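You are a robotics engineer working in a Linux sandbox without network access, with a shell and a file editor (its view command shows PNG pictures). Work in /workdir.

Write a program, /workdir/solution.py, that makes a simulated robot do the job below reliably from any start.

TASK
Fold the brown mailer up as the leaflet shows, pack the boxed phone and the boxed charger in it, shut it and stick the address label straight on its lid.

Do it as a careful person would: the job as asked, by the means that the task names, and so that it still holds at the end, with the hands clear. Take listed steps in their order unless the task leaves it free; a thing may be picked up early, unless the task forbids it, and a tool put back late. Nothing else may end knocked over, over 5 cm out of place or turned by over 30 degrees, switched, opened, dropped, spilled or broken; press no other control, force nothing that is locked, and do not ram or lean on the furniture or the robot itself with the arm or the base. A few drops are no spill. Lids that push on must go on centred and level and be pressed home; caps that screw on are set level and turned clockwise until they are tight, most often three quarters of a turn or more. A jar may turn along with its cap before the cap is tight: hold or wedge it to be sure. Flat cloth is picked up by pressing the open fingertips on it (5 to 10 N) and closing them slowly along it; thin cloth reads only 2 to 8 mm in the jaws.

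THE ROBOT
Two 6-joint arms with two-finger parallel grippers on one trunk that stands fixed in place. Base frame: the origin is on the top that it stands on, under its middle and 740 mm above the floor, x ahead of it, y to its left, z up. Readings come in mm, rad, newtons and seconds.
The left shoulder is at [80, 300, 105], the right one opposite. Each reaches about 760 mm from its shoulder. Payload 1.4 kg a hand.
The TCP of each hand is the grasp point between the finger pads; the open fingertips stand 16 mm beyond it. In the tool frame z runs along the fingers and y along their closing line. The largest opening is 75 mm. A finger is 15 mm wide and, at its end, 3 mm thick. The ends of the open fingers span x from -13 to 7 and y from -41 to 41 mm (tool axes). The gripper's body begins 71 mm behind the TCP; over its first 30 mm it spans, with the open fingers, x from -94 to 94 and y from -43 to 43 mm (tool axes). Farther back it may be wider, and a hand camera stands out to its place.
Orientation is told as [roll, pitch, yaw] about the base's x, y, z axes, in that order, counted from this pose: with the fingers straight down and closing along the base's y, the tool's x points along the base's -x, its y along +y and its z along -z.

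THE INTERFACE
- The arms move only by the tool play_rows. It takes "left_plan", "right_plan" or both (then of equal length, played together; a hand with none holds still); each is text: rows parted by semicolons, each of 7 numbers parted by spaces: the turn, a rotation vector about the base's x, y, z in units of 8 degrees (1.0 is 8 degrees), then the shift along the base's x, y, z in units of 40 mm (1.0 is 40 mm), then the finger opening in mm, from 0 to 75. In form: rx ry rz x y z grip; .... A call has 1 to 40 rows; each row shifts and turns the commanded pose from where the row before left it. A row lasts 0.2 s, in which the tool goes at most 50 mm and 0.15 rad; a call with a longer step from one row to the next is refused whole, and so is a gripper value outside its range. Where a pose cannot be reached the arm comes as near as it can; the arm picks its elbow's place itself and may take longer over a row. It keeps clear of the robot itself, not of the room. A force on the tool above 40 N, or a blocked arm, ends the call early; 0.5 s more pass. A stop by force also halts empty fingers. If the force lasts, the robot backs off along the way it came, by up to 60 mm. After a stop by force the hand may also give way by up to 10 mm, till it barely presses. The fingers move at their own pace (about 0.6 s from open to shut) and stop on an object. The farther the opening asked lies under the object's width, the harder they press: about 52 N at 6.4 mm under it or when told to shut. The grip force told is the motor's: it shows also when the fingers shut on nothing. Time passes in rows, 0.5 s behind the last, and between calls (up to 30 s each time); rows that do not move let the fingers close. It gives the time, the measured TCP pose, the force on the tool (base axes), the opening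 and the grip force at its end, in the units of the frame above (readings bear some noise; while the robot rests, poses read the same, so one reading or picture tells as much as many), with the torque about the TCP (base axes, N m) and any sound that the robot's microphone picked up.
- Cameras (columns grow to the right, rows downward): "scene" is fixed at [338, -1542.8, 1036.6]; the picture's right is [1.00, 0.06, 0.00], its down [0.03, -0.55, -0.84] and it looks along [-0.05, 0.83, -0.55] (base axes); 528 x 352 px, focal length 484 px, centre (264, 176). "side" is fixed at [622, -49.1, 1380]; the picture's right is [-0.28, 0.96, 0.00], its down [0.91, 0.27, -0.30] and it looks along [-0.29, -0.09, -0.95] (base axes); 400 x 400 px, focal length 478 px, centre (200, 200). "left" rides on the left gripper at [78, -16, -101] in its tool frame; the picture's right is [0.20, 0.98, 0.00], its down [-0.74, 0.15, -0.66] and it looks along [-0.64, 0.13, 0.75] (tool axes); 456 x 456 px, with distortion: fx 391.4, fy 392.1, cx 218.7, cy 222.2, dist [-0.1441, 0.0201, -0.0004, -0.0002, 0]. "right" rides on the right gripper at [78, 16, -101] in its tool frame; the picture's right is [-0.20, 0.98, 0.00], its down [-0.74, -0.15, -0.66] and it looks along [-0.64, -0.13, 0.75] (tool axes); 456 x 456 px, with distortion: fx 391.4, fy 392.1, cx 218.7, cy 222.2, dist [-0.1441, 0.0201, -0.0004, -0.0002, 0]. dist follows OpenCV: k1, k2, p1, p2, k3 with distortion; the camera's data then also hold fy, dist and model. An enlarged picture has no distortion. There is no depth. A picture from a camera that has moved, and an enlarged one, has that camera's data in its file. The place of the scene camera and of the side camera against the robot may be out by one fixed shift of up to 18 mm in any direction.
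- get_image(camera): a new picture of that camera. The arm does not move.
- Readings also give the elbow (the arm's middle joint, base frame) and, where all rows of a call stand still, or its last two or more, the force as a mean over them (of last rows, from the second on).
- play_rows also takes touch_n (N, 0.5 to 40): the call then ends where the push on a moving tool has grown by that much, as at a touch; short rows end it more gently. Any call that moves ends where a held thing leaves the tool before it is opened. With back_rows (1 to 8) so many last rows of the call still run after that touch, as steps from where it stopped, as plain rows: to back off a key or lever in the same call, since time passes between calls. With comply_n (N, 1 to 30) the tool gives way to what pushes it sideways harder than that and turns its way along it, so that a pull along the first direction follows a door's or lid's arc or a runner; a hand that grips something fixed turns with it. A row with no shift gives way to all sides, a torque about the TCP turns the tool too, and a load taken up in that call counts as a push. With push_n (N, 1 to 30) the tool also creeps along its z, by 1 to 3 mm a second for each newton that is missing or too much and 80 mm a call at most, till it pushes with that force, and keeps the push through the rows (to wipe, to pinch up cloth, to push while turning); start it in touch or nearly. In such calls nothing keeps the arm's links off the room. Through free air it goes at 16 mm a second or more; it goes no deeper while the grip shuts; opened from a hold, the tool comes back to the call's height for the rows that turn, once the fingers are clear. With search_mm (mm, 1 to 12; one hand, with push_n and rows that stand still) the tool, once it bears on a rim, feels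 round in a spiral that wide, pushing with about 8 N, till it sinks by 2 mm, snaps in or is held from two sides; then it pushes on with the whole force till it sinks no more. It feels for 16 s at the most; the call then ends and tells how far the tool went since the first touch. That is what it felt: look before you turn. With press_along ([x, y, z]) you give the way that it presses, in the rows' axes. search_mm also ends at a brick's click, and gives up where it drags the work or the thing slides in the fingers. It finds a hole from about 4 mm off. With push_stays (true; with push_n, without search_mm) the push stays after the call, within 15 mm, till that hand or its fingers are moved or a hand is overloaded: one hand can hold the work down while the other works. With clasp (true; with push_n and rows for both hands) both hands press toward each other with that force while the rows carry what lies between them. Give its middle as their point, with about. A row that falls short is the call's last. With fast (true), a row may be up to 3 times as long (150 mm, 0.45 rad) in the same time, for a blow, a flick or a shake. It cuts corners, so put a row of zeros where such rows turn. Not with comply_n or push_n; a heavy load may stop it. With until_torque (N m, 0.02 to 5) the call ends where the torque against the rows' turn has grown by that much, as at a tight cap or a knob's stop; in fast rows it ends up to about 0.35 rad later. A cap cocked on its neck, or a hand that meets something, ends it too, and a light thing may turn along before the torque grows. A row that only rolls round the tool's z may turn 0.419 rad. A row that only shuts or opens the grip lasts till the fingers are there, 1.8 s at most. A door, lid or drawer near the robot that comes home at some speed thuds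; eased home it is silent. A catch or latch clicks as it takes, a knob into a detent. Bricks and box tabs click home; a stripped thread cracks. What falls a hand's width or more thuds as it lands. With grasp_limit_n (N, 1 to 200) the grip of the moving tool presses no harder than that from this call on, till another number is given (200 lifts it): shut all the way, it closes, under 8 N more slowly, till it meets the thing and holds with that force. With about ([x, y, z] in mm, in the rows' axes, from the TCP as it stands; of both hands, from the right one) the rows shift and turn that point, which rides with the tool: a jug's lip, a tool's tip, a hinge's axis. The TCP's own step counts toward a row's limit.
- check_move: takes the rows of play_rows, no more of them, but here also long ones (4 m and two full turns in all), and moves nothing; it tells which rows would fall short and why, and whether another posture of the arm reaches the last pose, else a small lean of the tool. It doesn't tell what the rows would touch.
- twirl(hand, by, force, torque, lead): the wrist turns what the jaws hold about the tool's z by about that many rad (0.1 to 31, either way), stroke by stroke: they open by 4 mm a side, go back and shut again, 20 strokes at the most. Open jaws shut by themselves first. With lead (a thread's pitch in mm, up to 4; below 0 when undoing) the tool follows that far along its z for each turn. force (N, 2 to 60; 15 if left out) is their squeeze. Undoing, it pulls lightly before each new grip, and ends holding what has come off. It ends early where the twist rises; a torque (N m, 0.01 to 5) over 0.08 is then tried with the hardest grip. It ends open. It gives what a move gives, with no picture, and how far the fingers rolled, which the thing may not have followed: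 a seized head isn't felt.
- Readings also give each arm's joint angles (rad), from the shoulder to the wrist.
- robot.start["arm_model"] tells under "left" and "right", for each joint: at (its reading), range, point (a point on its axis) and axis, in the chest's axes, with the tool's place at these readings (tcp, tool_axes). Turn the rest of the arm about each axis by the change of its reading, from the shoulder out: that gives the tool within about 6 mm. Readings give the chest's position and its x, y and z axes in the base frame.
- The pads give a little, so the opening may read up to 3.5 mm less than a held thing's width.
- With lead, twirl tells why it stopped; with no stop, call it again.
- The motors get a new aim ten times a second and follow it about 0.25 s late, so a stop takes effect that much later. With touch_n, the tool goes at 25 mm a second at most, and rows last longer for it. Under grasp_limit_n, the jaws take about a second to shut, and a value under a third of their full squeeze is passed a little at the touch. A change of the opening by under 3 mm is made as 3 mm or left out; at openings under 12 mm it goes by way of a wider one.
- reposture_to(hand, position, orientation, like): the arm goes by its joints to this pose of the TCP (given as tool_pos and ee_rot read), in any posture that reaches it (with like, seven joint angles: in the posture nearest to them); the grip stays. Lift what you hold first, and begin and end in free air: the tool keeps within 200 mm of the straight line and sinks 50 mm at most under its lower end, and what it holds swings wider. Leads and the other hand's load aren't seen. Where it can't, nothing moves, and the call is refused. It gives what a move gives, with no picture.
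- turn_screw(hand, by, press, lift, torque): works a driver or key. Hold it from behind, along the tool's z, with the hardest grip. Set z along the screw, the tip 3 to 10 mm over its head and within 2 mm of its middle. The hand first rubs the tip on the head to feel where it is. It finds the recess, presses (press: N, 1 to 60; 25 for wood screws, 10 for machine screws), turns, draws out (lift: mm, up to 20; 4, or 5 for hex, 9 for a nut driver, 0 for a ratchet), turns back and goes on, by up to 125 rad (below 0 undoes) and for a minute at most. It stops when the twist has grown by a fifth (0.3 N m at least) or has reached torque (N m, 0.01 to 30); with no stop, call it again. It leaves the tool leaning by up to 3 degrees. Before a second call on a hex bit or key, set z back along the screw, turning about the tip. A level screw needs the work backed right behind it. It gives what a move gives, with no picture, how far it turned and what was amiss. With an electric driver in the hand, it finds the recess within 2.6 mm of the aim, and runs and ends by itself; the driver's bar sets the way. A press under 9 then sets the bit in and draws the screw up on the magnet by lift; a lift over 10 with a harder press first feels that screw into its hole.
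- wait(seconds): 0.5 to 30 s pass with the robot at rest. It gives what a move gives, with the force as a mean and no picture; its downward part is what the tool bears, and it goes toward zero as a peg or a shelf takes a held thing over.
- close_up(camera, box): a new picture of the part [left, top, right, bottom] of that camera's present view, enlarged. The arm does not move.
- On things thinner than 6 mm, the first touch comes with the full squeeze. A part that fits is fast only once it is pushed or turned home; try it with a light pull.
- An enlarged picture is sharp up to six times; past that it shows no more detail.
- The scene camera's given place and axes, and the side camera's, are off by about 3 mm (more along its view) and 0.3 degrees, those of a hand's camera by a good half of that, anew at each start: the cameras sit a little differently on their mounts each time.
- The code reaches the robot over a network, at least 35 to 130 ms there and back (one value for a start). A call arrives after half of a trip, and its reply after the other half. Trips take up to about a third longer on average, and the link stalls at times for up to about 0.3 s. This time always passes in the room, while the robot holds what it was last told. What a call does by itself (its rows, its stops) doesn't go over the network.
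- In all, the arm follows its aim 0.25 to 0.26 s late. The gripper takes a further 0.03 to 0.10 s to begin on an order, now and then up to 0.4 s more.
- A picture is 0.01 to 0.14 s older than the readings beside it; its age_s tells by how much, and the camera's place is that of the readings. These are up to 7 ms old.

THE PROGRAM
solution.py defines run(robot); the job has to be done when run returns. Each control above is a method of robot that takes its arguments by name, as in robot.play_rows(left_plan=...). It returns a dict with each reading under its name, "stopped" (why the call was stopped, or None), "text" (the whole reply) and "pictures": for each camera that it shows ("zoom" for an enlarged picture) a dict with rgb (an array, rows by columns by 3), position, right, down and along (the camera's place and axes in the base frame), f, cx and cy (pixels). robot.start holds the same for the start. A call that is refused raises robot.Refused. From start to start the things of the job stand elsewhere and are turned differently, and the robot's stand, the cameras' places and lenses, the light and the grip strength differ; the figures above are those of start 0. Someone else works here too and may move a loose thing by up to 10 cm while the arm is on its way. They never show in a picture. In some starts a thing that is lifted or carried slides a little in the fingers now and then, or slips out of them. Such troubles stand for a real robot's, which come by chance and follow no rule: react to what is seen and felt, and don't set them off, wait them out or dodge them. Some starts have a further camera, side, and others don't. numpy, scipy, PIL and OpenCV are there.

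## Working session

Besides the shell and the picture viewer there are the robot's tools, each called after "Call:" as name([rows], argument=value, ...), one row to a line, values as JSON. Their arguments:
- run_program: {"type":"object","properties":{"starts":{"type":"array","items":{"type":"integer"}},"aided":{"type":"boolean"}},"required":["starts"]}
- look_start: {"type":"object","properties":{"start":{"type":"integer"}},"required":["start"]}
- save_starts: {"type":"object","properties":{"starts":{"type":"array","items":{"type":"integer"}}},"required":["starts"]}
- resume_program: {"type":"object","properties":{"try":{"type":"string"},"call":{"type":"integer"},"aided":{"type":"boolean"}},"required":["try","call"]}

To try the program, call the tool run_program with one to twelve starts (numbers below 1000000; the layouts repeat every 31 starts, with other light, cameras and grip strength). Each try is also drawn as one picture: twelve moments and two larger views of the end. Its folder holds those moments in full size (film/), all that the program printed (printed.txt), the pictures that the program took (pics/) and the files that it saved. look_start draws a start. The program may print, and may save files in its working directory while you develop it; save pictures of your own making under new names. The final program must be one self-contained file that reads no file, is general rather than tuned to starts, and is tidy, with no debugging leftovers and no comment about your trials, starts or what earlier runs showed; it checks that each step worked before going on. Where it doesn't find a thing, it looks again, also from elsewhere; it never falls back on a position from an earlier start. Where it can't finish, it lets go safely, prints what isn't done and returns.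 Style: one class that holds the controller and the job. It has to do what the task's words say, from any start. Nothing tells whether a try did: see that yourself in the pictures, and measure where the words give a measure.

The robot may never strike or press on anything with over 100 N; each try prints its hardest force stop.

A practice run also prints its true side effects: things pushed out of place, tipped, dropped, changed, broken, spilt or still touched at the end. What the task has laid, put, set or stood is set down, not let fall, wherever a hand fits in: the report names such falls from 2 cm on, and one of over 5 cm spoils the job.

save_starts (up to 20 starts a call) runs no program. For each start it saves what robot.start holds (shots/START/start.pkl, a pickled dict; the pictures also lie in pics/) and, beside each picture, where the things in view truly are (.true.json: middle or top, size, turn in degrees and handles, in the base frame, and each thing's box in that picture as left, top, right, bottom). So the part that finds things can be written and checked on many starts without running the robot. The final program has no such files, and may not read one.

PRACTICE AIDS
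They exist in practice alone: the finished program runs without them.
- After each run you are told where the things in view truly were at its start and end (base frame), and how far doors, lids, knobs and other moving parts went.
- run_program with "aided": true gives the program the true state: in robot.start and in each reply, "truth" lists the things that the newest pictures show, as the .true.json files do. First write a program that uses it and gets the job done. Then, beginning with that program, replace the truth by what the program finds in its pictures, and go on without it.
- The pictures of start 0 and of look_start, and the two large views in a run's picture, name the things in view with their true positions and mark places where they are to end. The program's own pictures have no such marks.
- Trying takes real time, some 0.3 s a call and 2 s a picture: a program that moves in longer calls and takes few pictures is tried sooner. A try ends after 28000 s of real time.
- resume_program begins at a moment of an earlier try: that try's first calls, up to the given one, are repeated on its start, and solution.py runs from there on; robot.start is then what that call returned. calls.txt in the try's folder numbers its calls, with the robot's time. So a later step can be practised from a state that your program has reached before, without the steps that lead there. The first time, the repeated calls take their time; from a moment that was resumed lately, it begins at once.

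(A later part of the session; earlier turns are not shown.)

```bash
cd /workdir && cat src/a_head.py src/b_arm.py
```

```text
"""Folds a roll-end mailer, packs a phone and a charger in it, shuts it and labels it.

Lengths are in mm and angles in degrees; joint angles alone are in radians. Poses are 4 x 4 matrices, and most
functions also take arrays of them. The mailer's frame has its origin under the middle of its floor, X toward the
front wall and Z up. A side of the mailer is named by the sign of its Y.
"""
import re
from functools import partial
from itertools import groupby, product
from types import SimpleNamespace as Record

import cv2
import numpy as np
from scipy.optimize import least_squares
from scipy.sparse import csr_matrix
from scipy.sparse.csgraph import dijkstra
from scipy.spatial import cKDTree
from scipy.spatial.transform import Rotation

HANDS = ('left', 'right')
OTHER = {'left': 'right', 'right': 'left'}
OUTWARD = {'left': 1, 'right': -1}
SIDES = (1, -1)
JOINTS = [0, 1, 3, 4, 5, 6]
TOOL_DOWN = np.diag([-1.0, 1.0, -1.0])
WORLD = np.eye(4)
TIP = np.array([-3.0, 0.0, 16.0])
SAG_PER_NM = np.array([0.0, 0.1, 0.13, 0.42, 0.55, 0.0])
BASE_LEAN = np.array([0.0, -0.85, 0.0, 4.2, 0.0, 2.4])
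# How far the joints' zeros, and the turn and place of an arm's base or of a camera, may be from what the robot tells.
DOUBTS = {'joints': (0.3, 0.4, 0.6, 2.3, 1.2, 2.3), 'base': (0.1, 0.1, 0.01, 1.2, 1.2, 1.2),
          'hand camera': (0.2, 0.2, 0.2, 1.7, 1.7, 1.7), 'fixed camera': (0.3, 0.3, 0.3, 12, 12, 12)}
GIVE_PER_N = 0.3
# Costs of a way to do a step: one that is taken without a search for a better place, and one that is never taken.
GOOD, HOPELESS = 7.0, 40.0

# The hand as balls (x, y, z, radius) in the tool's frame: one shut finger, from its tip back, and the rest.
FINGER = np.array([(1, 2, 12, 4), (-2, 3, -2, 7), (0, 6, -18, 8), (-24, 5, -18, 6), (-2, 10, -36, 10),
                   (-24, 10, -36, 10), (-44, 8, -36, 8), (-6, 14, -58, 13), (-32, 14, -58, 13), (-58, 14, -60, 13),
                   (-84, 14, -64, 12)], float)
PALM = np.array([(x, y, -83, 13) for x in (-5, -31, -57, -83) for y in (-31, 31)]
                + [(-44, 0, z, 30) for z in (-100, -125, -150, -175)]
                + [(-82, 0, -105, 17), (-5, 0, -88, 15)] + [(x, 0, -119, 10) for x in (12, 32, 52)], float)
HAND_CAMERA = (83.0, 16.0, -112.0, 18.0)

SIZES = {'phone': (135.0, 56.0, 18.0), 'charger': (80.0, 46.0, 20.0), 'feeder': (118.0, 120.0, 75.0),
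         'label': (90.0, 60.0, 75.0)}
LABEL_ON_FEEDER = 38.0

CARD = 3.0
# Each panel: parent, a point of its crease, the axis that folds it inward, and its outline in the flat blank.
PANELS = {
    'floor': (None, None, None, [(66.4, 108.2), (-66.4, 108.2), (-66.4, -108.2), (66.4, -108.2)]),
    'front': ('floor', (66.4, 0), (0, -1), [(66.4, -105), (129.3, -105), (129.3, -11), (119, -4), (119, 4),
                                            (129.3, 11), (129.3, 105), (66.4, 105)]),
    'back': ('floor', (-66.4, 0), (0, 1), [(-66.4, 105), (-129.3, 105), (-129.3, -105), (-66.4, -105)]),
    'lid': ('back', (-129.3, 0), (0, 1), [(-129.3, 97), (-259, 97), (-259, -97), (-129.3, -97)]),
    'flap': ('lid', (-259, 0), (0, 1), [(-259, 92.5), (-296, 92.5), (-310, 86), (-315.7, 72),
                                        (-315.7, -72), (-310, -86), (-296, -92.5), (-259, -92.5)]),
}
EAR = [(69.3, 104.8), (127, 104.8), (125, 141.7), (111.3, 167), (69.3, 167)]
INNER_END = [(60.7, 238.5), (47, 238.5), (46, 241.5), (24, 241.5), (23, 238.5)]
for sign in SIDES:
    PANELS.update({(part, sign): (parent, (0, sign * crease), (sign, 0), [(x, sign * y) for x, y in outline][::sign])
                   for part, parent, crease, outline in (
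        ('front ear', 'front', 104.8, EAR),
        ('back ear', 'back', 104.8, [(-x, y) for x, y in EAR[::-1]]),
        ('wing', 'lid', 96.4, [(-132.4, 96.4), (-134, 105), (-138, 114.6), (-146, 124), (-157, 133),
                               (-186, 150.7), (-233, 150.7), (-252, 96.4)]),
        ('outer', 'floor', 108.2, [(67.9, 108.2), (67.9, 171.2), (-67.9, 171.2), (-67.9, 108.2)]),
        ('rim', ('outer', sign), 171.2, [(63.6, 171.2), (63.6, 178), (-63.6, 178), (-63.6, 171.2)]),
        ('inner', ('rim', sign), 178.0, [(63.6, 178), *INNER_END, *[(-x, y) for x, y in INNER_END[::-1]],
                                         (-63.6, 178)]))})
HINGES = list(PANELS)[1:]
WALLS = {1: 'front', -1: 'back'}
LID = ['lid', 'flap', ('wing', 1), ('wing', -1)]
FRONT = ['front', ('front ear', 1), ('front ear', -1)]
BACK = ['back', ('back ear', 1), ('back ear', -1), *LID]

# Steps of colour across an edge, as weights of the logarithms of red, green and blue that make them about one.
BRIGHT = np.full(3, 1 / 3)
BROWN = np.array([1.5, -1.0, -0.5]) / 0.2
TEAL = np.array([-1.0, 1.0, 0.0]) / 0.3
BLUE = np.array([-1.0, 0.0, 1.0]) / 0.6
CREAM = BRIGHT / 0.6 + np.array([0.5, 0.5, -1.0]) / 0.25
# The top of each thing: lines with its inside to their left, and the step of colour across them.
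LOOKS = {
    'phone': [([(-42, -28), (67.5, -28), (67.5, 28), (-42, 28)], BRIGHT / 0.4),
              ([(-42, 28), (-67.5, 28), (-67.5, -28), (-42, -28), (-42, 28)], TEAL)],
    'charger': [([(40, -23), (40, 23), (-40, 23), (-40, -23), (40, -23)], BLUE)],
    'label': [([(15, 30), (-45, 30), (-45, -30), (15, -30)], BRIGHT / 0.9),
              ([(25, -30), (45, -30), (45, 30), (25, 30)], BRIGHT / 0.45),
              ([(0, 60), (-97, 60), (-97, -60), (0, -60)], -BRIGHT / 0.6)]}


def vec(*values):
    return np.stack(np.broadcast_arrays(*values), -1).astype(float)


def norm(vector):
    return np.linalg.norm(vector, axis=-1)


def unit(vector):
    return np.asarray(vector, float) / np.maximum(norm(vector), 1e-9)[..., None]


def sin(degrees):
    return np.sin(np.radians(degrees))


def cos(degrees):
    return np.cos(np.radians(degrees))


def wrap(degrees, period=360.0):
    return (degrees + period / 2) % period - period / 2


def bearing(vector):
    return np.degrees(np.arctan2(vector[..., 1], vector[..., 0]))


def short_of(values, least):
    return np.maximum(0, least - values)


def grid(*axes):
    """Every combination of the axes' values, one to a row."""
    return vec(*np.meshgrid(*axes, indexing='ij')).reshape(-1, len(axes))


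def rotation(vector):
    """The rotation matrix of a rotation vector."""
    vector = np.radians(vector)
    return Rotation.from_rotvec(vector.reshape(-1, 3)).as_matrix().reshape(*vector.shape, 3)


def rotation_vector(matrix):
    axes = matrix[..., :3, :3]
    return np.degrees(Rotation.from_matrix(axes.reshape(-1, 3, 3)).as_rotvec()).reshape(axes.shape[:-1])


def pose(axes, place=(0, 0, 0)):
    matrix = np.zeros(np.broadcast_shapes(np.shape(axes)[:-2], np.shape(place)[:-1]) + (4, 4))
    matrix[..., :3, :3], matrix[..., :3, 3], matrix[..., 3, 3] = axes, place, 1
    return matrix


def shift(offset):
    return pose(WORLD[:3, :3], offset)


def raised(matrix, height):
    return shift(vec(0, 0, height)) @ matrix


def rotate(matrix, vector):
    return (matrix[..., :3, :3] @ np.asarray(vector, float)[..., None])[..., 0]


def turn(vector, centre):
    """The motion that turns by a rotation vector about a point."""
    axes = rotation(vector)
    return pose(axes, centre - rotate(axes, centre))


def flat_pose(x, y, yaw):
    return pose(rotation(vec(0, 0, yaw)), vec(x, y, 0))


def yaw_of(matrix):
    return bearing(matrix[..., :2, 0])


def inverse(matrix):
    axes = np.swapaxes(matrix[..., :3, :3], -1, -2)
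    return pose(axes, -rotate(axes, matrix[..., :3, 3]))


def apply(matrix, points):
    """Where each pose takes a point, or each of a row of points."""
    place = matrix[..., :3, 3] if np.ndim(points) == 1 else matrix[..., None, :3, 3]
    return np.asarray(points, float) @ np.swapaxes(matrix[..., :3, :3], -1, -2) + place


def between(first, last, part):
    part = np.asarray(part, float)[..., None]
    axes = rotation(part * rotation_vector(last @ inverse(first))) @ first[:3, :3]
    return pose(axes, first[:3, 3] + part * (last - first)[:3, 3])


def tool_axes(camera, lean=0.0, roll=0.0):
    """Axes of a tool whose camera is at the given bearing.

    With lean the fingers point away from the camera's side, with roll they swing along their closing line.
    """
    return rotation(vec(0, 0, camera + 180)) @ rotation(vec(0, -lean, 0)) @ rotation(vec(roll, 0, 0)) @ TOOL_DOWN


def tip_pose(axes, place, point=TIP):
    """The pose of the TCP that puts a point of the tool at a place."""
    return pose(axes, place - rotate(axes, point))


def pitched_axes(side, lean, pitch):
    """Axes of a tool that closes along X with its camera to one side of the mailer, pitched to point toward -X."""
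    return rotation(vec(0, pitch, 0)) @ tool_axes(90 * side, lean)


def rolled_axes(lean, roll):
    """Axes of a tool that closes along Y with its camera to the mailer's front, rolled to point toward -Y."""
    return rotation(vec(-roll, 0, 0)) @ tool_axes(0, lean)


def axes_along(fingers, camera):
    return np.array([camera, np.cross(fingers, camera), fingers]).T


def wall_point(end, angle, radius, y, behind=0.0):
    """A point of the front or the back wall folded by an angle, or so far behind its outer face."""
    return vec(end * (66.4 + radius * cos(angle) + behind * sin(angle)), y,
               CARD / 2 + radius * sin(angle) - behind * cos(angle))


def lid_point(rise, short, y, above=CARD / 2):
    """A point over the lid, so far short of its end, when it rises at an angle from the upright back wall."""
    return vec(-66.4, y, 64.5) + rotate(rotation(vec(0, -rise, 0)), (129.7 - short, 0, above))


def backed(matrix, distance):
    return matrix @ shift((0, 0, -distance))


def panel_poses(folds):
    """The motions that take the panels from the flat blank to their folded places."""
    creases, axes = (np.array([(*PANELS[name][k], z) for name in HINGES]) for k, z in ((1, CARD / 2), (2, 0)))
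    poses = {'floor': WORLD}
    for name, fold in zip(HINGES, turn(axes * [[folds.get(name, 0.0)] for name in HINGES], creases)):
        poses[name] = poses[PANELS[name][0]] @ fold
    return poses


def block(frame, low, high):
    """An obstacle: the pose of a cuboid's middle, with its half sizes for a last row."""
    matrix = frame @ shift(np.add(low, high) / 2)
    matrix[..., 3, :3] = np.subtract(high, low) / 2
    return matrix


def gaps(balls, blocks):
    """The distance from each ball to the nearest block, below zero within it."""
    beyond = abs((balls[..., None, :, :3] - blocks[..., None, :3, 3]) @ blocks[..., :3, :3]) - blocks[..., 3:, :3]
    x, y, z = np.moveaxis(beyond, -1, 0)
    outside = np.sqrt(np.maximum(x, 0) ** 2 + np.maximum(y, 0) ** 2 + np.maximum(z, 0) ** 2)
    return (outside + np.minimum(np.maximum(np.maximum(x, y), z), 0)).min(-2) - balls[..., 3]


def apart(balls, others):
    """How far two sets of balls are from each other; the robot wants more room between the thick parts."""
    first, second = balls[..., :3], others[:, :3]
    squares = (first ** 2).sum(-1)[..., None] + (second ** 2).sum(-1) - 2 * first @ second.T
    radii = balls[..., 3:] + others[:, 3] + 22 * ((balls[..., 3:] > 15) & (others[:, 3] > 15))
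    return (np.sqrt(np.maximum(squares, 0)) - radii).min((-1, -2))


def stop(place, axes, give=(0, 0, 0), folds=None, opening=0.0, point=TIP, firm=0.0, then=None):
    """Where a point of the tool is to be in the mailer's frame, while the mailer has these folds.

    `give` holds the turns about the tool's own axes that count as little. A `firm` stop is made slowly, with the
    command up to that far ahead of the loaded tool. `then` is called with the task once the tool is there.
    """
    return Record(place=np.array(place, float), axes=axes, give=np.array(give, float), folds=folds or {},
                  opening=opening, point=np.array(point, float), firm=firm, then=then)


def astride(first, second, axes, **more):
    """A stop with a fingertip at each of two points, to which the tool tilts from its given axes."""
    span = second - first
    tilt = np.cross(unit(span * (1, 1, 0)), (0, 0, 1)) * bearing(vec(norm(span[:2]), span[2]))
    return stop((first + second) / 2, rotation(tilt) @ axes, (0, 12, 0), opening=min(75, norm(span)), **more)


def brace(spot, play=(20, 40), axes=None, force=21, skip=(), start=0):
    """How the other hand holds the mailer from a given stop on: within `play` of a spot, with one of some axes."""
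    if axes is None:
        axes = tool_axes(*grid(range(0, 360, 30), (0, 12, 24, 36), (-14, 0, 14)).T)
    return Record(spot=vec(*spot), play=vec(*play, 0), axes=axes, force=force, skip=skip, start=start)


def way(stops, skip=(), hold=None, cost=0.0, result=None, hands=HANDS, grasp=None):
    """One way to do a step: a hand's stops, the panels that it may touch, and the folds that it should leave."""
    return Record(stops=stops, skip=skip, hold=hold, cost=cost, result=result or {}, hands=hands, grasp=grasp)


def eye_of(picture):
    return pose(np.array([picture['right'], picture['down'], picture['along']]).T, picture['position'])


def require(condition, failure):
    if not condition:
        raise RuntimeError(failure)


def six_numbers(matrix):
    return np.r_[rotation_vector(matrix), matrix[:3, 3]]


def from_six(numbers):
    return pose(rotation(numbers[:3]), numbers[3:])


def along_lines(corners, spacing):
    """Evenly spaced points on a chain of lines, and the lines' directions there."""
    corners = vec(*np.transpose(corners), 0)
    pairs = [(a + (b - a) * (k + 0.5) / count, unit(b - a)) for a, b in zip(corners, corners[1:])
             for count in [int(round(norm(b - a) / spacing))] for k in range(count)]
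    return np.swapaxes(pairs, 0, 1)


def hidden(eye, rays, balls):
    """Whether each ray from an eye meets a ball."""
    distance = norm(balls[..., :3] - eye)
    width = np.where(distance > 1.5 * balls[..., 3], (balls[..., 3] + 5) / distance, 0)
    return (unit(balls[..., :3] - eye) @ unit(rays).T > np.sqrt(short_of(width ** 2, 1))[..., None]).any(-2)
# This hold stands in the rising lid's way, which bends the lid back and leaves the mailer open to the hands.
LID_BRACE = brace((33, 0, 7), (5, 30), pitched_axes(*grid(SIDES, (0, 12), [14]).T), skip=BACK)




class MailerJob:
    """The controller of both arms, what they see, and the job."""

    def __init__(self, robot):
        self.robot = robot
        self.reading = robot.start
        self.arms = {hand: self.arm_geometry(robot.start['arm_model'][hand]) for hand in HANDS}
        self.cameras = dict(robot.start['pictures'])
        self.fixed_cameras = [camera for camera in ('side', 'scene') if camera in self.cameras]
        self.errors = {part: np.zeros(6) for part in (*product(HANDS, ('joints', 'base', 'hand camera')),
                                                      *product(self.fixed_cameras, ['fixed camera']))}
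        self.grip = {hand: np.clip(self.opening(hand), 0, 75) for hand in HANDS}
        self.aim, self.sent, self.heard = {}, {}, ''
        self.anchor(*HANDS)
        self.hand_camera = {hand: inverse(self.read_pose(hand)) @ eye_of(self.cameras[hand]) for hand in HANDS}
        self.sheet = self.flat_sheet()
        self.box, self.edge, self.wall = None, np.inf, self.arms['left'].foot[1] + 120
        self.folds = dict.fromkeys(HINGES, 0.0)
        self.things, self.packed, self.load = {}, [], dict.fromkeys(HANDS, np.zeros((0, 4)))
        self.random = np.random.default_rng(0)

    # ---------------------------------------------------------------- kinematics

    def arm_geometry(self, model):
        """The arm's axes and links in the posture nearest to the model's that points the tool straight down."""
        chest = np.array(self.reading['chest position'])
        arm = Record(at=np.array(model['at'])[JOINTS], range=np.array(model['range'])[JOINTS].T,
                     point=np.array(model['point'])[JOINTS] + chest, axis=unit(np.array(model['axis'])[JOINTS]))
        home = vec(0, *arm.at[1:3], np.pi - arm.at[1:3].sum(), np.pi / 2, 0)
        links = self.links(arm, home)
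        arm.rest = arm.at
        arm.at, arm.axis, arm.point = home, rotate(links, arm.axis), rotate(links, arm.point) + links[:, :3, 3]
        arm.tool = links[5] @ pose(rotation(rotation_vector(np.array(model['tool_axes']).T)), model['tcp'] + chest)
        arm.foot, wrist = arm.point[0] * [1, 1, 0], vec(*arm.point[5, :2], arm.point[4, 2])
        arm.plane = [complex(x - arm.foot[0], z) for x, _, z in (*arm.point[1:4], wrist)]
        arm.wrist = apply(inverse(arm.tool), wrist)
        arm.sense = np.sign([arm.axis[0, 2], 1, 1, 1, arm.axis[4, 0], arm.axis[5, 2]])
        return arm

    @staticmethod
    def links(arm, joints):
        links = turn(arm.axis * np.degrees(joints - arm.at)[..., None], arm.point)
        for j in range(1, 6):
            links[..., j, :, :] = links[..., j - 1, :, :] @ links[..., j, :, :]
        return links

    def forward(self, hand, joints):
        return self.links(self.arms[hand], joints)[..., 5, :, :] @ self.arms[hand].tool

    def solve(self, hand, target):
        """The joint angles of a pose, and by how many degrees they stay within their ranges."""
        arm = self.arms[hand]
        wrist = apply(target, arm.wrist) - arm.foot
        heading = np.arctan2(wrist[..., 1], wrist[..., 0])
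        axes = target[..., :3, :3] * np.diag(TOOL_DOWN)
        level = (axes[..., 0, :] + 1j * axes[..., 1, :]) * np.exp(-1j * heading)[..., None]
        pitch = np.arctan2(level[..., 2].real, axes[..., 2, 2])
        swing = -np.arcsin(np.clip(level[..., 2].imag, -1, 1))
        spin = np.arctan2(level[..., 0].imag, level[..., 1].imag)
        shoulder, elbow, knuckle, centre = arm.plane
        upper, fore = elbow - shoulder, knuckle - elbow
        span = norm(wrist[..., :2]) + 1j * wrist[..., 2] + (knuckle - centre) * np.exp(-1j * pitch) - shoulder
        cosine = (abs(span) ** 2 - abs(upper) ** 2 - abs(fore) ** 2) / (2 * abs(upper) * abs(fore))
        bend = np.angle(fore / upper) + np.arccos(np.clip(cosine, -1, 1))
        lift = -np.angle(span / (upper + fore * np.exp(-1j * bend)))
        joints = arm.at + arm.sense * vec(heading, lift, bend, pitch - lift - bend, swing, spin)
        room = np.degrees(np.minimum(joints - arm.range[0], arm.range[1] - joints).min(-1))
        return joints, np.min([room, 100 * (0.95 - cosine), self.unfolded(joints)], 0)

    @staticmethod
    def unfolded(joints):
        """By how many degrees the elbow may bend further before the hand meets its own arm."""
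        return 169 - np.degrees(joints[..., 2] + joints[..., 3] / 2)

    def sag(self, hand, joints):
        """How far the arm's own weight bends each joint beyond its reading."""
        arm = self.arms[hand]
        links, point = self.links(arm, joints), arm.point
        middles = np.array([point[0], (point[1] + point[2]) / 2, (point[2] + point[3]) / 2 + [40, 0, 0], point[4],
                            point[5] + [0, 0, 20], point[5] + [-5, 0, -50]])
        borne = np.triu(np.ones((6, 6))) * vec(0, 1.3, 0.9, 0.45, 0.35, 0.7) * 9.81e-3
        lever = (borne @ (rotate(links, middles) + links[..., :3, 3])
                 - borne.sum(1)[:, None] * (rotate(links, point) + links[..., :3, 3]))
        return SAG_PER_NM * np.cross(lever, rotate(links, arm.axis))[..., 2]

    def correction(self, hand, joints):
        """The motion from where the TCP reads at these joint angles to where it truly is.

        The joints' offsets turn the tool in its resting posture, but don't shift it there.
        """
        arm, offsets = self.arms[hand], np.radians(self.errors[hand, 'joints'])
        bent, base = joints + offsets + np.radians(self.sag(hand, joints)), BASE_LEAN + self.errors[hand, 'base']
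        true, read, true_rest, read_rest = self.forward(hand, np.array([bent, joints, arm.rest + offsets, arm.rest]))
        return shift(base[3:] - (true_rest - read_rest)[:3, 3]) @ turn(base[:3], arm.foot) @ true @ inverse(read)

    # ---------------------------------------------------------------- readings

    def joints(self, hand):
        return np.array(self.reading[hand + '_joint angles'])[JOINTS]

    def read_pose(self, hand):
        axes = Rotation.from_euler('xyz', self.reading[hand + '_ee_rot']).as_matrix()
        return pose(axes @ TOOL_DOWN, self.reading[hand + '_tool_pos'])

    def tool(self, hand):
        return self.correction(hand, self.joints(hand)) @ self.read_pose(hand)

    def tip(self, hand):
        return apply(self.tool(hand), TIP)

    def lag(self, hand):
        return apply(self.aim[hand], TIP) - self.tip(hand)

    def force(self, hand):
        return np.array(self.reading.get(hand + '_mean force', self.reading[hand + '_wrist_force']))

    def opening(self, hand):
        return self.reading[hand + '_gripper_width']

    def take(self, reply):
        self.reading = reply
        self.heard += ' '.join(re.findall('heard:.*', reply['text']))

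    def wait(self, seconds):
        self.take(self.robot.wait(seconds=seconds))

    # ---------------------------------------------------------------- motion

    def anchor(self, *hands):
        """Count the next rows from where the hands have got to."""
        for hand in hands:
            self.aim[hand], self.sent[hand] = self.tool(hand), self.read_pose(hand)

    def command(self, hand, target):
        """The pose to ask for so that the TCP truly gets to the target."""
        asked = target
        for _ in range(2):
            asked = inverse(self.correction(hand, self.solve(hand, asked)[0])) @ target
        return asked

    def row(self, hand, target, opening):
        last = self.sent[hand]
        if not np.allclose(target, self.aim[hand], atol=1e-6):
            self.sent[hand] = self.command(hand, target)
        self.aim[hand], self.grip[hand] = target, opening
        numbers = [*rotation_vector(self.sent[hand] @ inverse(last)) / 8, *(self.sent[hand] - last)[:3, 3] / 40]
        return ' '.join(f'{number:.5f}' for number in numbers) + f' {opening:.1f}'

    def move(self, hand, *path, grip=None, step=10.0, rest=0, both=False, **options):
        """Take a hand through poses in rows of `step` mm, and return whether it got to the end.

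        `grip` is an opening to take at once, or a list of openings to reach along with the poses. With `both`, the
        other hand goes along as if the two were one body.
        """
        path, other = path or [self.aim[hand]], inverse(self.aim[hand]) @ self.aim[OTHER[hand]]
        grips = np.broadcast_to(self.grip[hand] if grip is None else grip, len(path))
        rows = [(self.aim[hand], self.grip[hand] if np.ndim(grip) else grips[0])]
        for target, opening in zip(path, grips):
            last, was = rows[-1]
            count = max(norm((target - last)[:3, 3]) / step, norm(rotation_vector(target @ inverse(last))) / min(7, step))
            parts = np.linspace(0, 1, int(count) + 2)[1:]
            rows += zip(between(last, target, parts), was + parts * (opening - was))
        rows = rows[1:] + rows[-1:] * rest
        for first in range(0, len(rows), 40):
            plans = {hand + '_plan': ';'.join(self.row(hand, *row) for row in rows[first:first + 40])}
            if both:
                plans[OTHER[hand] + '_plan'] = ';'.join(self.row(OTHER[hand], target @ other, opening)
                                                        for target, opening in rows[first:first + 40])
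            self.take(self.robot.play_rows(**plans, **options))
            if self.reading['stopped'] or 'out of reach' in self.reading['text']:
                self.anchor(hand)
                slipped = re.search(r'row (\d+).*left the tool', self.reading['text'])
                if not slipped:
                    return False
                poses, openings = zip(*rows[first + int(slipped[1]):] or rows[-1:])
                return self.move(hand, *poses, grip=openings, step=1.2 * step, **options)
        return True

    def nudge(self, hand, offset, **options):
        return self.move(hand, shift(offset) @ self.aim[hand], **options)

    def strain(self, hand, goal, most, grip=None, within=2.5):
        """Lead the command ahead of a loaded tool, by `most` mm at the most, until its tip is at the goal."""
        for share in (0.75, 1, 1):
            lead = share * self.lag(hand)
            if not self.move(hand, shift(lead * most / max(most, norm(lead))) @ goal, grip=grip, step=4):
                return False
            if norm(apply(goal, TIP) - self.tip(hand)) < within:
                break
        return True

    def press(self, hand, force, rows=9):
        """Bear on what lies just below the fingers, and keep bearing on it."""
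        return self.move(hand, rest=rows, push_n=force, press_along=[0, 0, -1], push_stays=True)

    def rise(self, hand, height):
        self.anchor(hand)
        return self.nudge(hand, vec(0, 0, height), step=12)

    def withdraw(self, hand, distance):
        self.anchor(hand)
        return self.move(hand, backed(self.aim[hand], distance), step=12)
```

```bash
cd /workdir && cat src/g_fold.py
```

```text
    # ---------------------------------------------------------------- folding

    def riding(self, name, folds, place, axes, give, **more):
        """A stop that is given in the flat blank's frame and rides with a panel."""
        panel = panel_poses({**self.folds, **folds})[name]
        return stop(apply(panel, place), panel[:3, :3] @ axes, give, folds, **more)

    def bear(self, end, task):
        """Press a leaning wall nearly flat and keep it there, so that it springs back to upright."""
        for _ in range(14):
            force = rotate(inverse(self.box), self.force(task.hand))
            tip = apply(inverse(self.box), self.tip(task.hand)) + GIVE_PER_N * force
            angle = bearing(vec(end * tip[0] - 66.4, tip[2] - CARD / 2))
            if angle > 153 or norm(force) > 34:
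                break
            along, across = vec(end * cos(angle), 0, sin(angle)), vec(-end * sin(angle), 0, cos(angle))
            ahead = min(7, 160 - angle) * across + np.clip(force @ along / 2, -4, 4) * along
            if not self.nudge(task.hand, rotate(self.box, ahead), step=4):
                break
        self.wait(10)

    def front_ways(self):
        """Hook a fingertip under the front wall, where it hangs over the table's edge, and raise it."""
        for side, y in product(SIDES, (-80, -45, 45, 80)):
            def at(place, angle):
                return stop(place, tool_axes(180, 0.3 * angle - 35, side * (45 - 0.1 * angle)), (10, 10, 10),
                            {'front': angle}, point=(6, 0, 16))
            stops = [at(place, 0) for place in ((160, y, 30), (150, y, -15), (116, y, -15))]
            stops += [at(wall_point(1, a, 48, y) - (14 * sin(a), 0, 1.5), a) for a in range(0, 121, 20)]
            stops[-1].then = self.pause(2)
            stops += [at(wall_point(1, 80, 60, y, 12), 68), at(wall_point(1, 70, 85, y, 25), 68)]
            yield way(stops, FRONT, brace((-20, y / 2, 7), (25, 60)), abs(y) / 60, {'front': 62})

    def back_ways(self):
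        """Hook a fingertip under the flap, where it hangs over the table's edge, and raise lid and back wall as one.

        A lid that has given way at its own crease stands clear, and the fingertip goes under the wall itself.
        """
        radius, aside = (224, 57) if self.folds['lid'] < 35 else (44, 82)
        for side, lean in product(SIDES, (0, 15, 30)):
            def at(place, angle):
                return stop(place, pitched_axes(side, lean, -56), (10, 10, 10), {'back': angle})
            y = -side * aside
            stops = [at((-66.4 - radius - out, y, z), 0) for out, z in ((58, 28), (48, -15), (0, -15))]
            stops += [at(wall_point(-1, a, radius, y, 2), a) for a in range(5, 111, 15)]
            stops[-1].then = self.pause(3)
            stops += [at(wall_point(-1, 85, radius, y, 5), 85), at(wall_point(-1, 65, radius + 10, y, 40), 62)]
            yield way(stops, BACK, LID_BRACE, lean / 20, {'back': 62})

    def crease_ways(self, end):
        """Fold a raised wall far over from its outer face."""
        name, radius = WALLS[end], 55 - 5 * end
        for side, lean, y in product(SIDES, (0, 20), (-25, 25)):
            def at(angle, behind, fold=90, then=None):
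                return stop(wall_point(end, angle, radius, y, behind), pitched_axes(side, lean, 52 * end), (10, 12, 12),
                            {name: min(angle, fold)}, then=then)
            start = self.folds[name]
            stops = [at(start + 10, 45, start), *[at(angle, -2) for angle in np.linspace(start, 135, 5)]]
            stops[-1].then = partial(self.bear, end)
            stops += [at(130, 2), at(105, 2), at(80, 2), at(80, 30)]
            touched, hold = (FRONT, brace((-22, y, 7), (8, 30))) if end > 0 else (BACK, LID_BRACE)
            yield way(stops, touched, hold, lean / 20, dict(zip(touched, (92, -38, -38, -28))))

    def ear_ways(self, end, side):
        """Push an ear round from its outer face, far beyond square."""
        name = (WALLS[end] + ' ear', side)
        start = min(0, self.folds[name])

        def at(angle, radius=50, height=None, behind=4, fold=None, **more):
            height = height or np.interp(angle, (60, 130), (16, 24))
            place = apply(panel_poses({WALLS[end]: 90, name: angle})[name],
                          (end * (66.4 + height), side * (104.8 + radius), -behind))
            return stop(place, rolled_axes(20, side * np.interp(fold or angle, (60, 130), (52, 25))), (10, 15, 20), **more)

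        stops = [at(start, 60, 70, 32), at(start, behind=28), *map(at, np.linspace(start, 150, 8)[:-1]),
                 at(150, firm=15, then=self.pause(10)), at(125), at(100), at(80, 50, 75, fold=130)]
        yield way(stops, [name], brace((10, -40 * side, 7), (20, 30)), result={name: 90})

    def side_ways(self, side):
        """Raise a side from beyond the table's edge, and roll its inner wall down with one finger on each wall."""
        walls = [(part, side) for part in ('outer', 'rim', 'inner')]

        def at(x, y, z, roll=54, **more):
            return stop((x, side * y, z), rolled_axes(25, side * roll), (0, 12 + roll / 7, 0), **more)

        def around(inner, outer, **more):
            return astride(*[vec(15, side * y, z) for y, z in (inner, outer)], rolled_axes(25, 0), **more)

        stops = [at(end * x, 94, z) for end in SIDES for x, z in ((54, 82), (52, 53), (28, 51), (26, 82))]
        stops += [at(-42, 265, 30), at(-42, 260, -12), at(-42, 212, -12)]
        stops += [at(min(15, 1.2 * a - 42), 108.2 + 103 * cos(a) - 14 * sin(a) * (a < 60), 1.5 + 103 * sin(a))
                  for a in (10, 30, 50, 70, 88)]
        if self.folds['outer', side] > 25:
            stops = [around((130, 135), (180, 80)), around((100, 115), (150, 60))]
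        stops += [around(*pair, firm=15) for pair in (
            ((84, 94), (124, 54)), ((72, 78), (115, 44)), ((69, 62), (112, 40)), ((73, 48), (112, 35)),
            ((80, 34), (112, 28)), ((84, 15), (112, 14)))]
        stops += [at(15, 103, 21, 0, opening=17, firm=1), at(15, 105.5, 29, 0, opening=8, firm=1),
                  at(15, 105, 34, 0, opening=24, firm=1, then=self.latch), at(15, 105, 95, 0, opening=30)]
        yield way(stops, walls + [('front ear', side), ('back ear', side)], brace((10, -40 * side, 7), (20, 30)),
                  result=dict(zip(walls, (90, 81, 99))))

    def latch(self, task):
        """Stroke the double wall downward in a light grip until its tabs click."""
        start = self.aim[task.hand]
        for squeeze in (4, 2, 10):
            if 'click' in self.heard:
                break
            self.move(task.hand, grip=0, rest=6, grasp_limit_n=squeeze)
            self.nudge(task.hand, (0, 0, -18), step=2)
            self.move(task.hand, grip=20)
            self.move(task.hand, start, step=6)
        self.move(task.hand, grip=30, grasp_limit_n=200)

    def flap_ways(self):
        """Pinch the flap from its end and turn it far over."""
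        start, lid = self.folds['flap'], self.folds['lid']
        for side, slant in product(SIDES, (65, 50)):
            axes = axes_along(vec(cos(slant), -side * sin(slant), 0), vec(sin(slant), side * cos(slant), 0))

            def at(angle, opening=0, back=0, then=None):
                return self.riding('flap', {'flap': angle, 'lid': lid - angle / 10},
                                   (-273, 45 * side, 1.5) - back * axes[:, 2], axes,
                                   (10, 15, 10) if back else (0, 5, 0), opening=opening, then=then)
            stops = [at(start, 36, 70), at(start, 36), *map(at, np.linspace(start, 122, 8)[:-1]),
                     at(122, then=self.pause(10)), at(105), at(88), at(70), at(70, 30), at(70, 30, 62)]
            yield way(stops, ['flap', 'lid'], brace((20, -55 * side, 7), (10, 15)), (65 - slant) / 15, {'flap': 70})

    def wing_ways(self, side):
        """Push a wing round with one finger, and nip it nearly flat against the lid with the other behind the lid."""
        name = ('wing', side)
        for camera, slant in product(SIDES, (80, 62)):
            axes = axes_along(vec(cos(slant), -side * sin(slant), 0), camera * vec(sin(slant), side * cos(slant), 0))

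            def at(out, height, opening=60, tilt=8, **more):
                place = (np.interp(out, (-20, 20), (-200, -177)), side * (96.4 + out), height - opening / 2)
                return self.riding('lid', {}, place, rotation((side * tilt, 0, 0)) @ axes, (6, 8, 0), opening=opening,
                                   **more)

            stops = [at(85, -22), at(36, -18), at(36, 26, firm=12), at(28, 38, firm=12), at(14, 41)]
            if self.folds[name] > 45:
                stops = [at(70, 36)]
            stops += [at(-10, 37), at(-32, 28, 40, 4), at(-36, 6, 12, 0, firm=1, then=self.pause(4)),
                      at(-36, 68, 75, 6), at(25, 68, 75, 12), at(55, 68, 75, 16)]
            yield way(stops, [name, 'lid'], brace((15, -40 * side, 7), (15, 30)), (80 - slant) / 18, {name: 92})

    def shut_ways(self):
        """Crease the lid; then, with the other hand behind the mailer, curl the flap in and press the lid down."""
        start, flap = 90 - self.folds['lid'], self.folds['flap']
        for side, lean in product(SIDES, (0, 12)):
            def over(rise, above, short=32, then=None):
                axes = pitched_axes(side, lean + 10, np.interp(rise, (10, 111), (-15, -48)))
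                return stop(lid_point(rise, short, 0, above), axes, (6, 15, 10), {'lid': 90 - rise}, then=then)

            def around(rise, curl=120, above=0, slope=None, opening=None, **more):
                first = lid_point(rise, 32, 0, 1.5 + above)
                span = lid_point(rise, 0, 0, 0) + rotate(rotation(vec(0, curl - rise, 0)), (36, 0, 1.5)) - first
                if slope is not None:
                    span = (opening or norm(span)) * vec(cos(slope), 0, sin(slope))
                return astride(first, first + span, pitched_axes(side, lean, 0), folds={'lid': 90 - rise}, **more)

            stops = [over(start, 25, -30), over(start, 18),
                     *[over(a, np.interp(a, (38, 80), (1.5, 4))) for a in np.linspace(start, 10, 8)[:-1]],
                     over(10, 1.5, then=self.pause(6)), over(25, 1.5), over(40, 2), over(50, 25)] * (start > 60)
            rest = min(start, 51)
            stops.append(around(rest, above=25, slope=rest - 48, opening=75, then=self.set_hold if stops else None))
            hold = brace((-70, 0, 36), (0, 40), pitched_axes(*grid(SIDES, (0, 20, 35), [-35]).T), 0, ['back'],
                         len(stops) - 1)
            stops += [around(rise, curl, firm=25) for rise, curl in ((38, flap), (37, 92), (34, 120), (26, 120), (19, 120))]
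            stops += [around(17, slope=-15, firm=1), around(10, slope=5, firm=25),
                      around(1, slope=5, firm=25, then=lambda task: self.press(task.hand, 8, 6)),
                      around(1, above=40, slope=5)]
            yield way(stops, ['front', *LID], hold, lean / 12, {'lid': 90, 'flap': 90})
```

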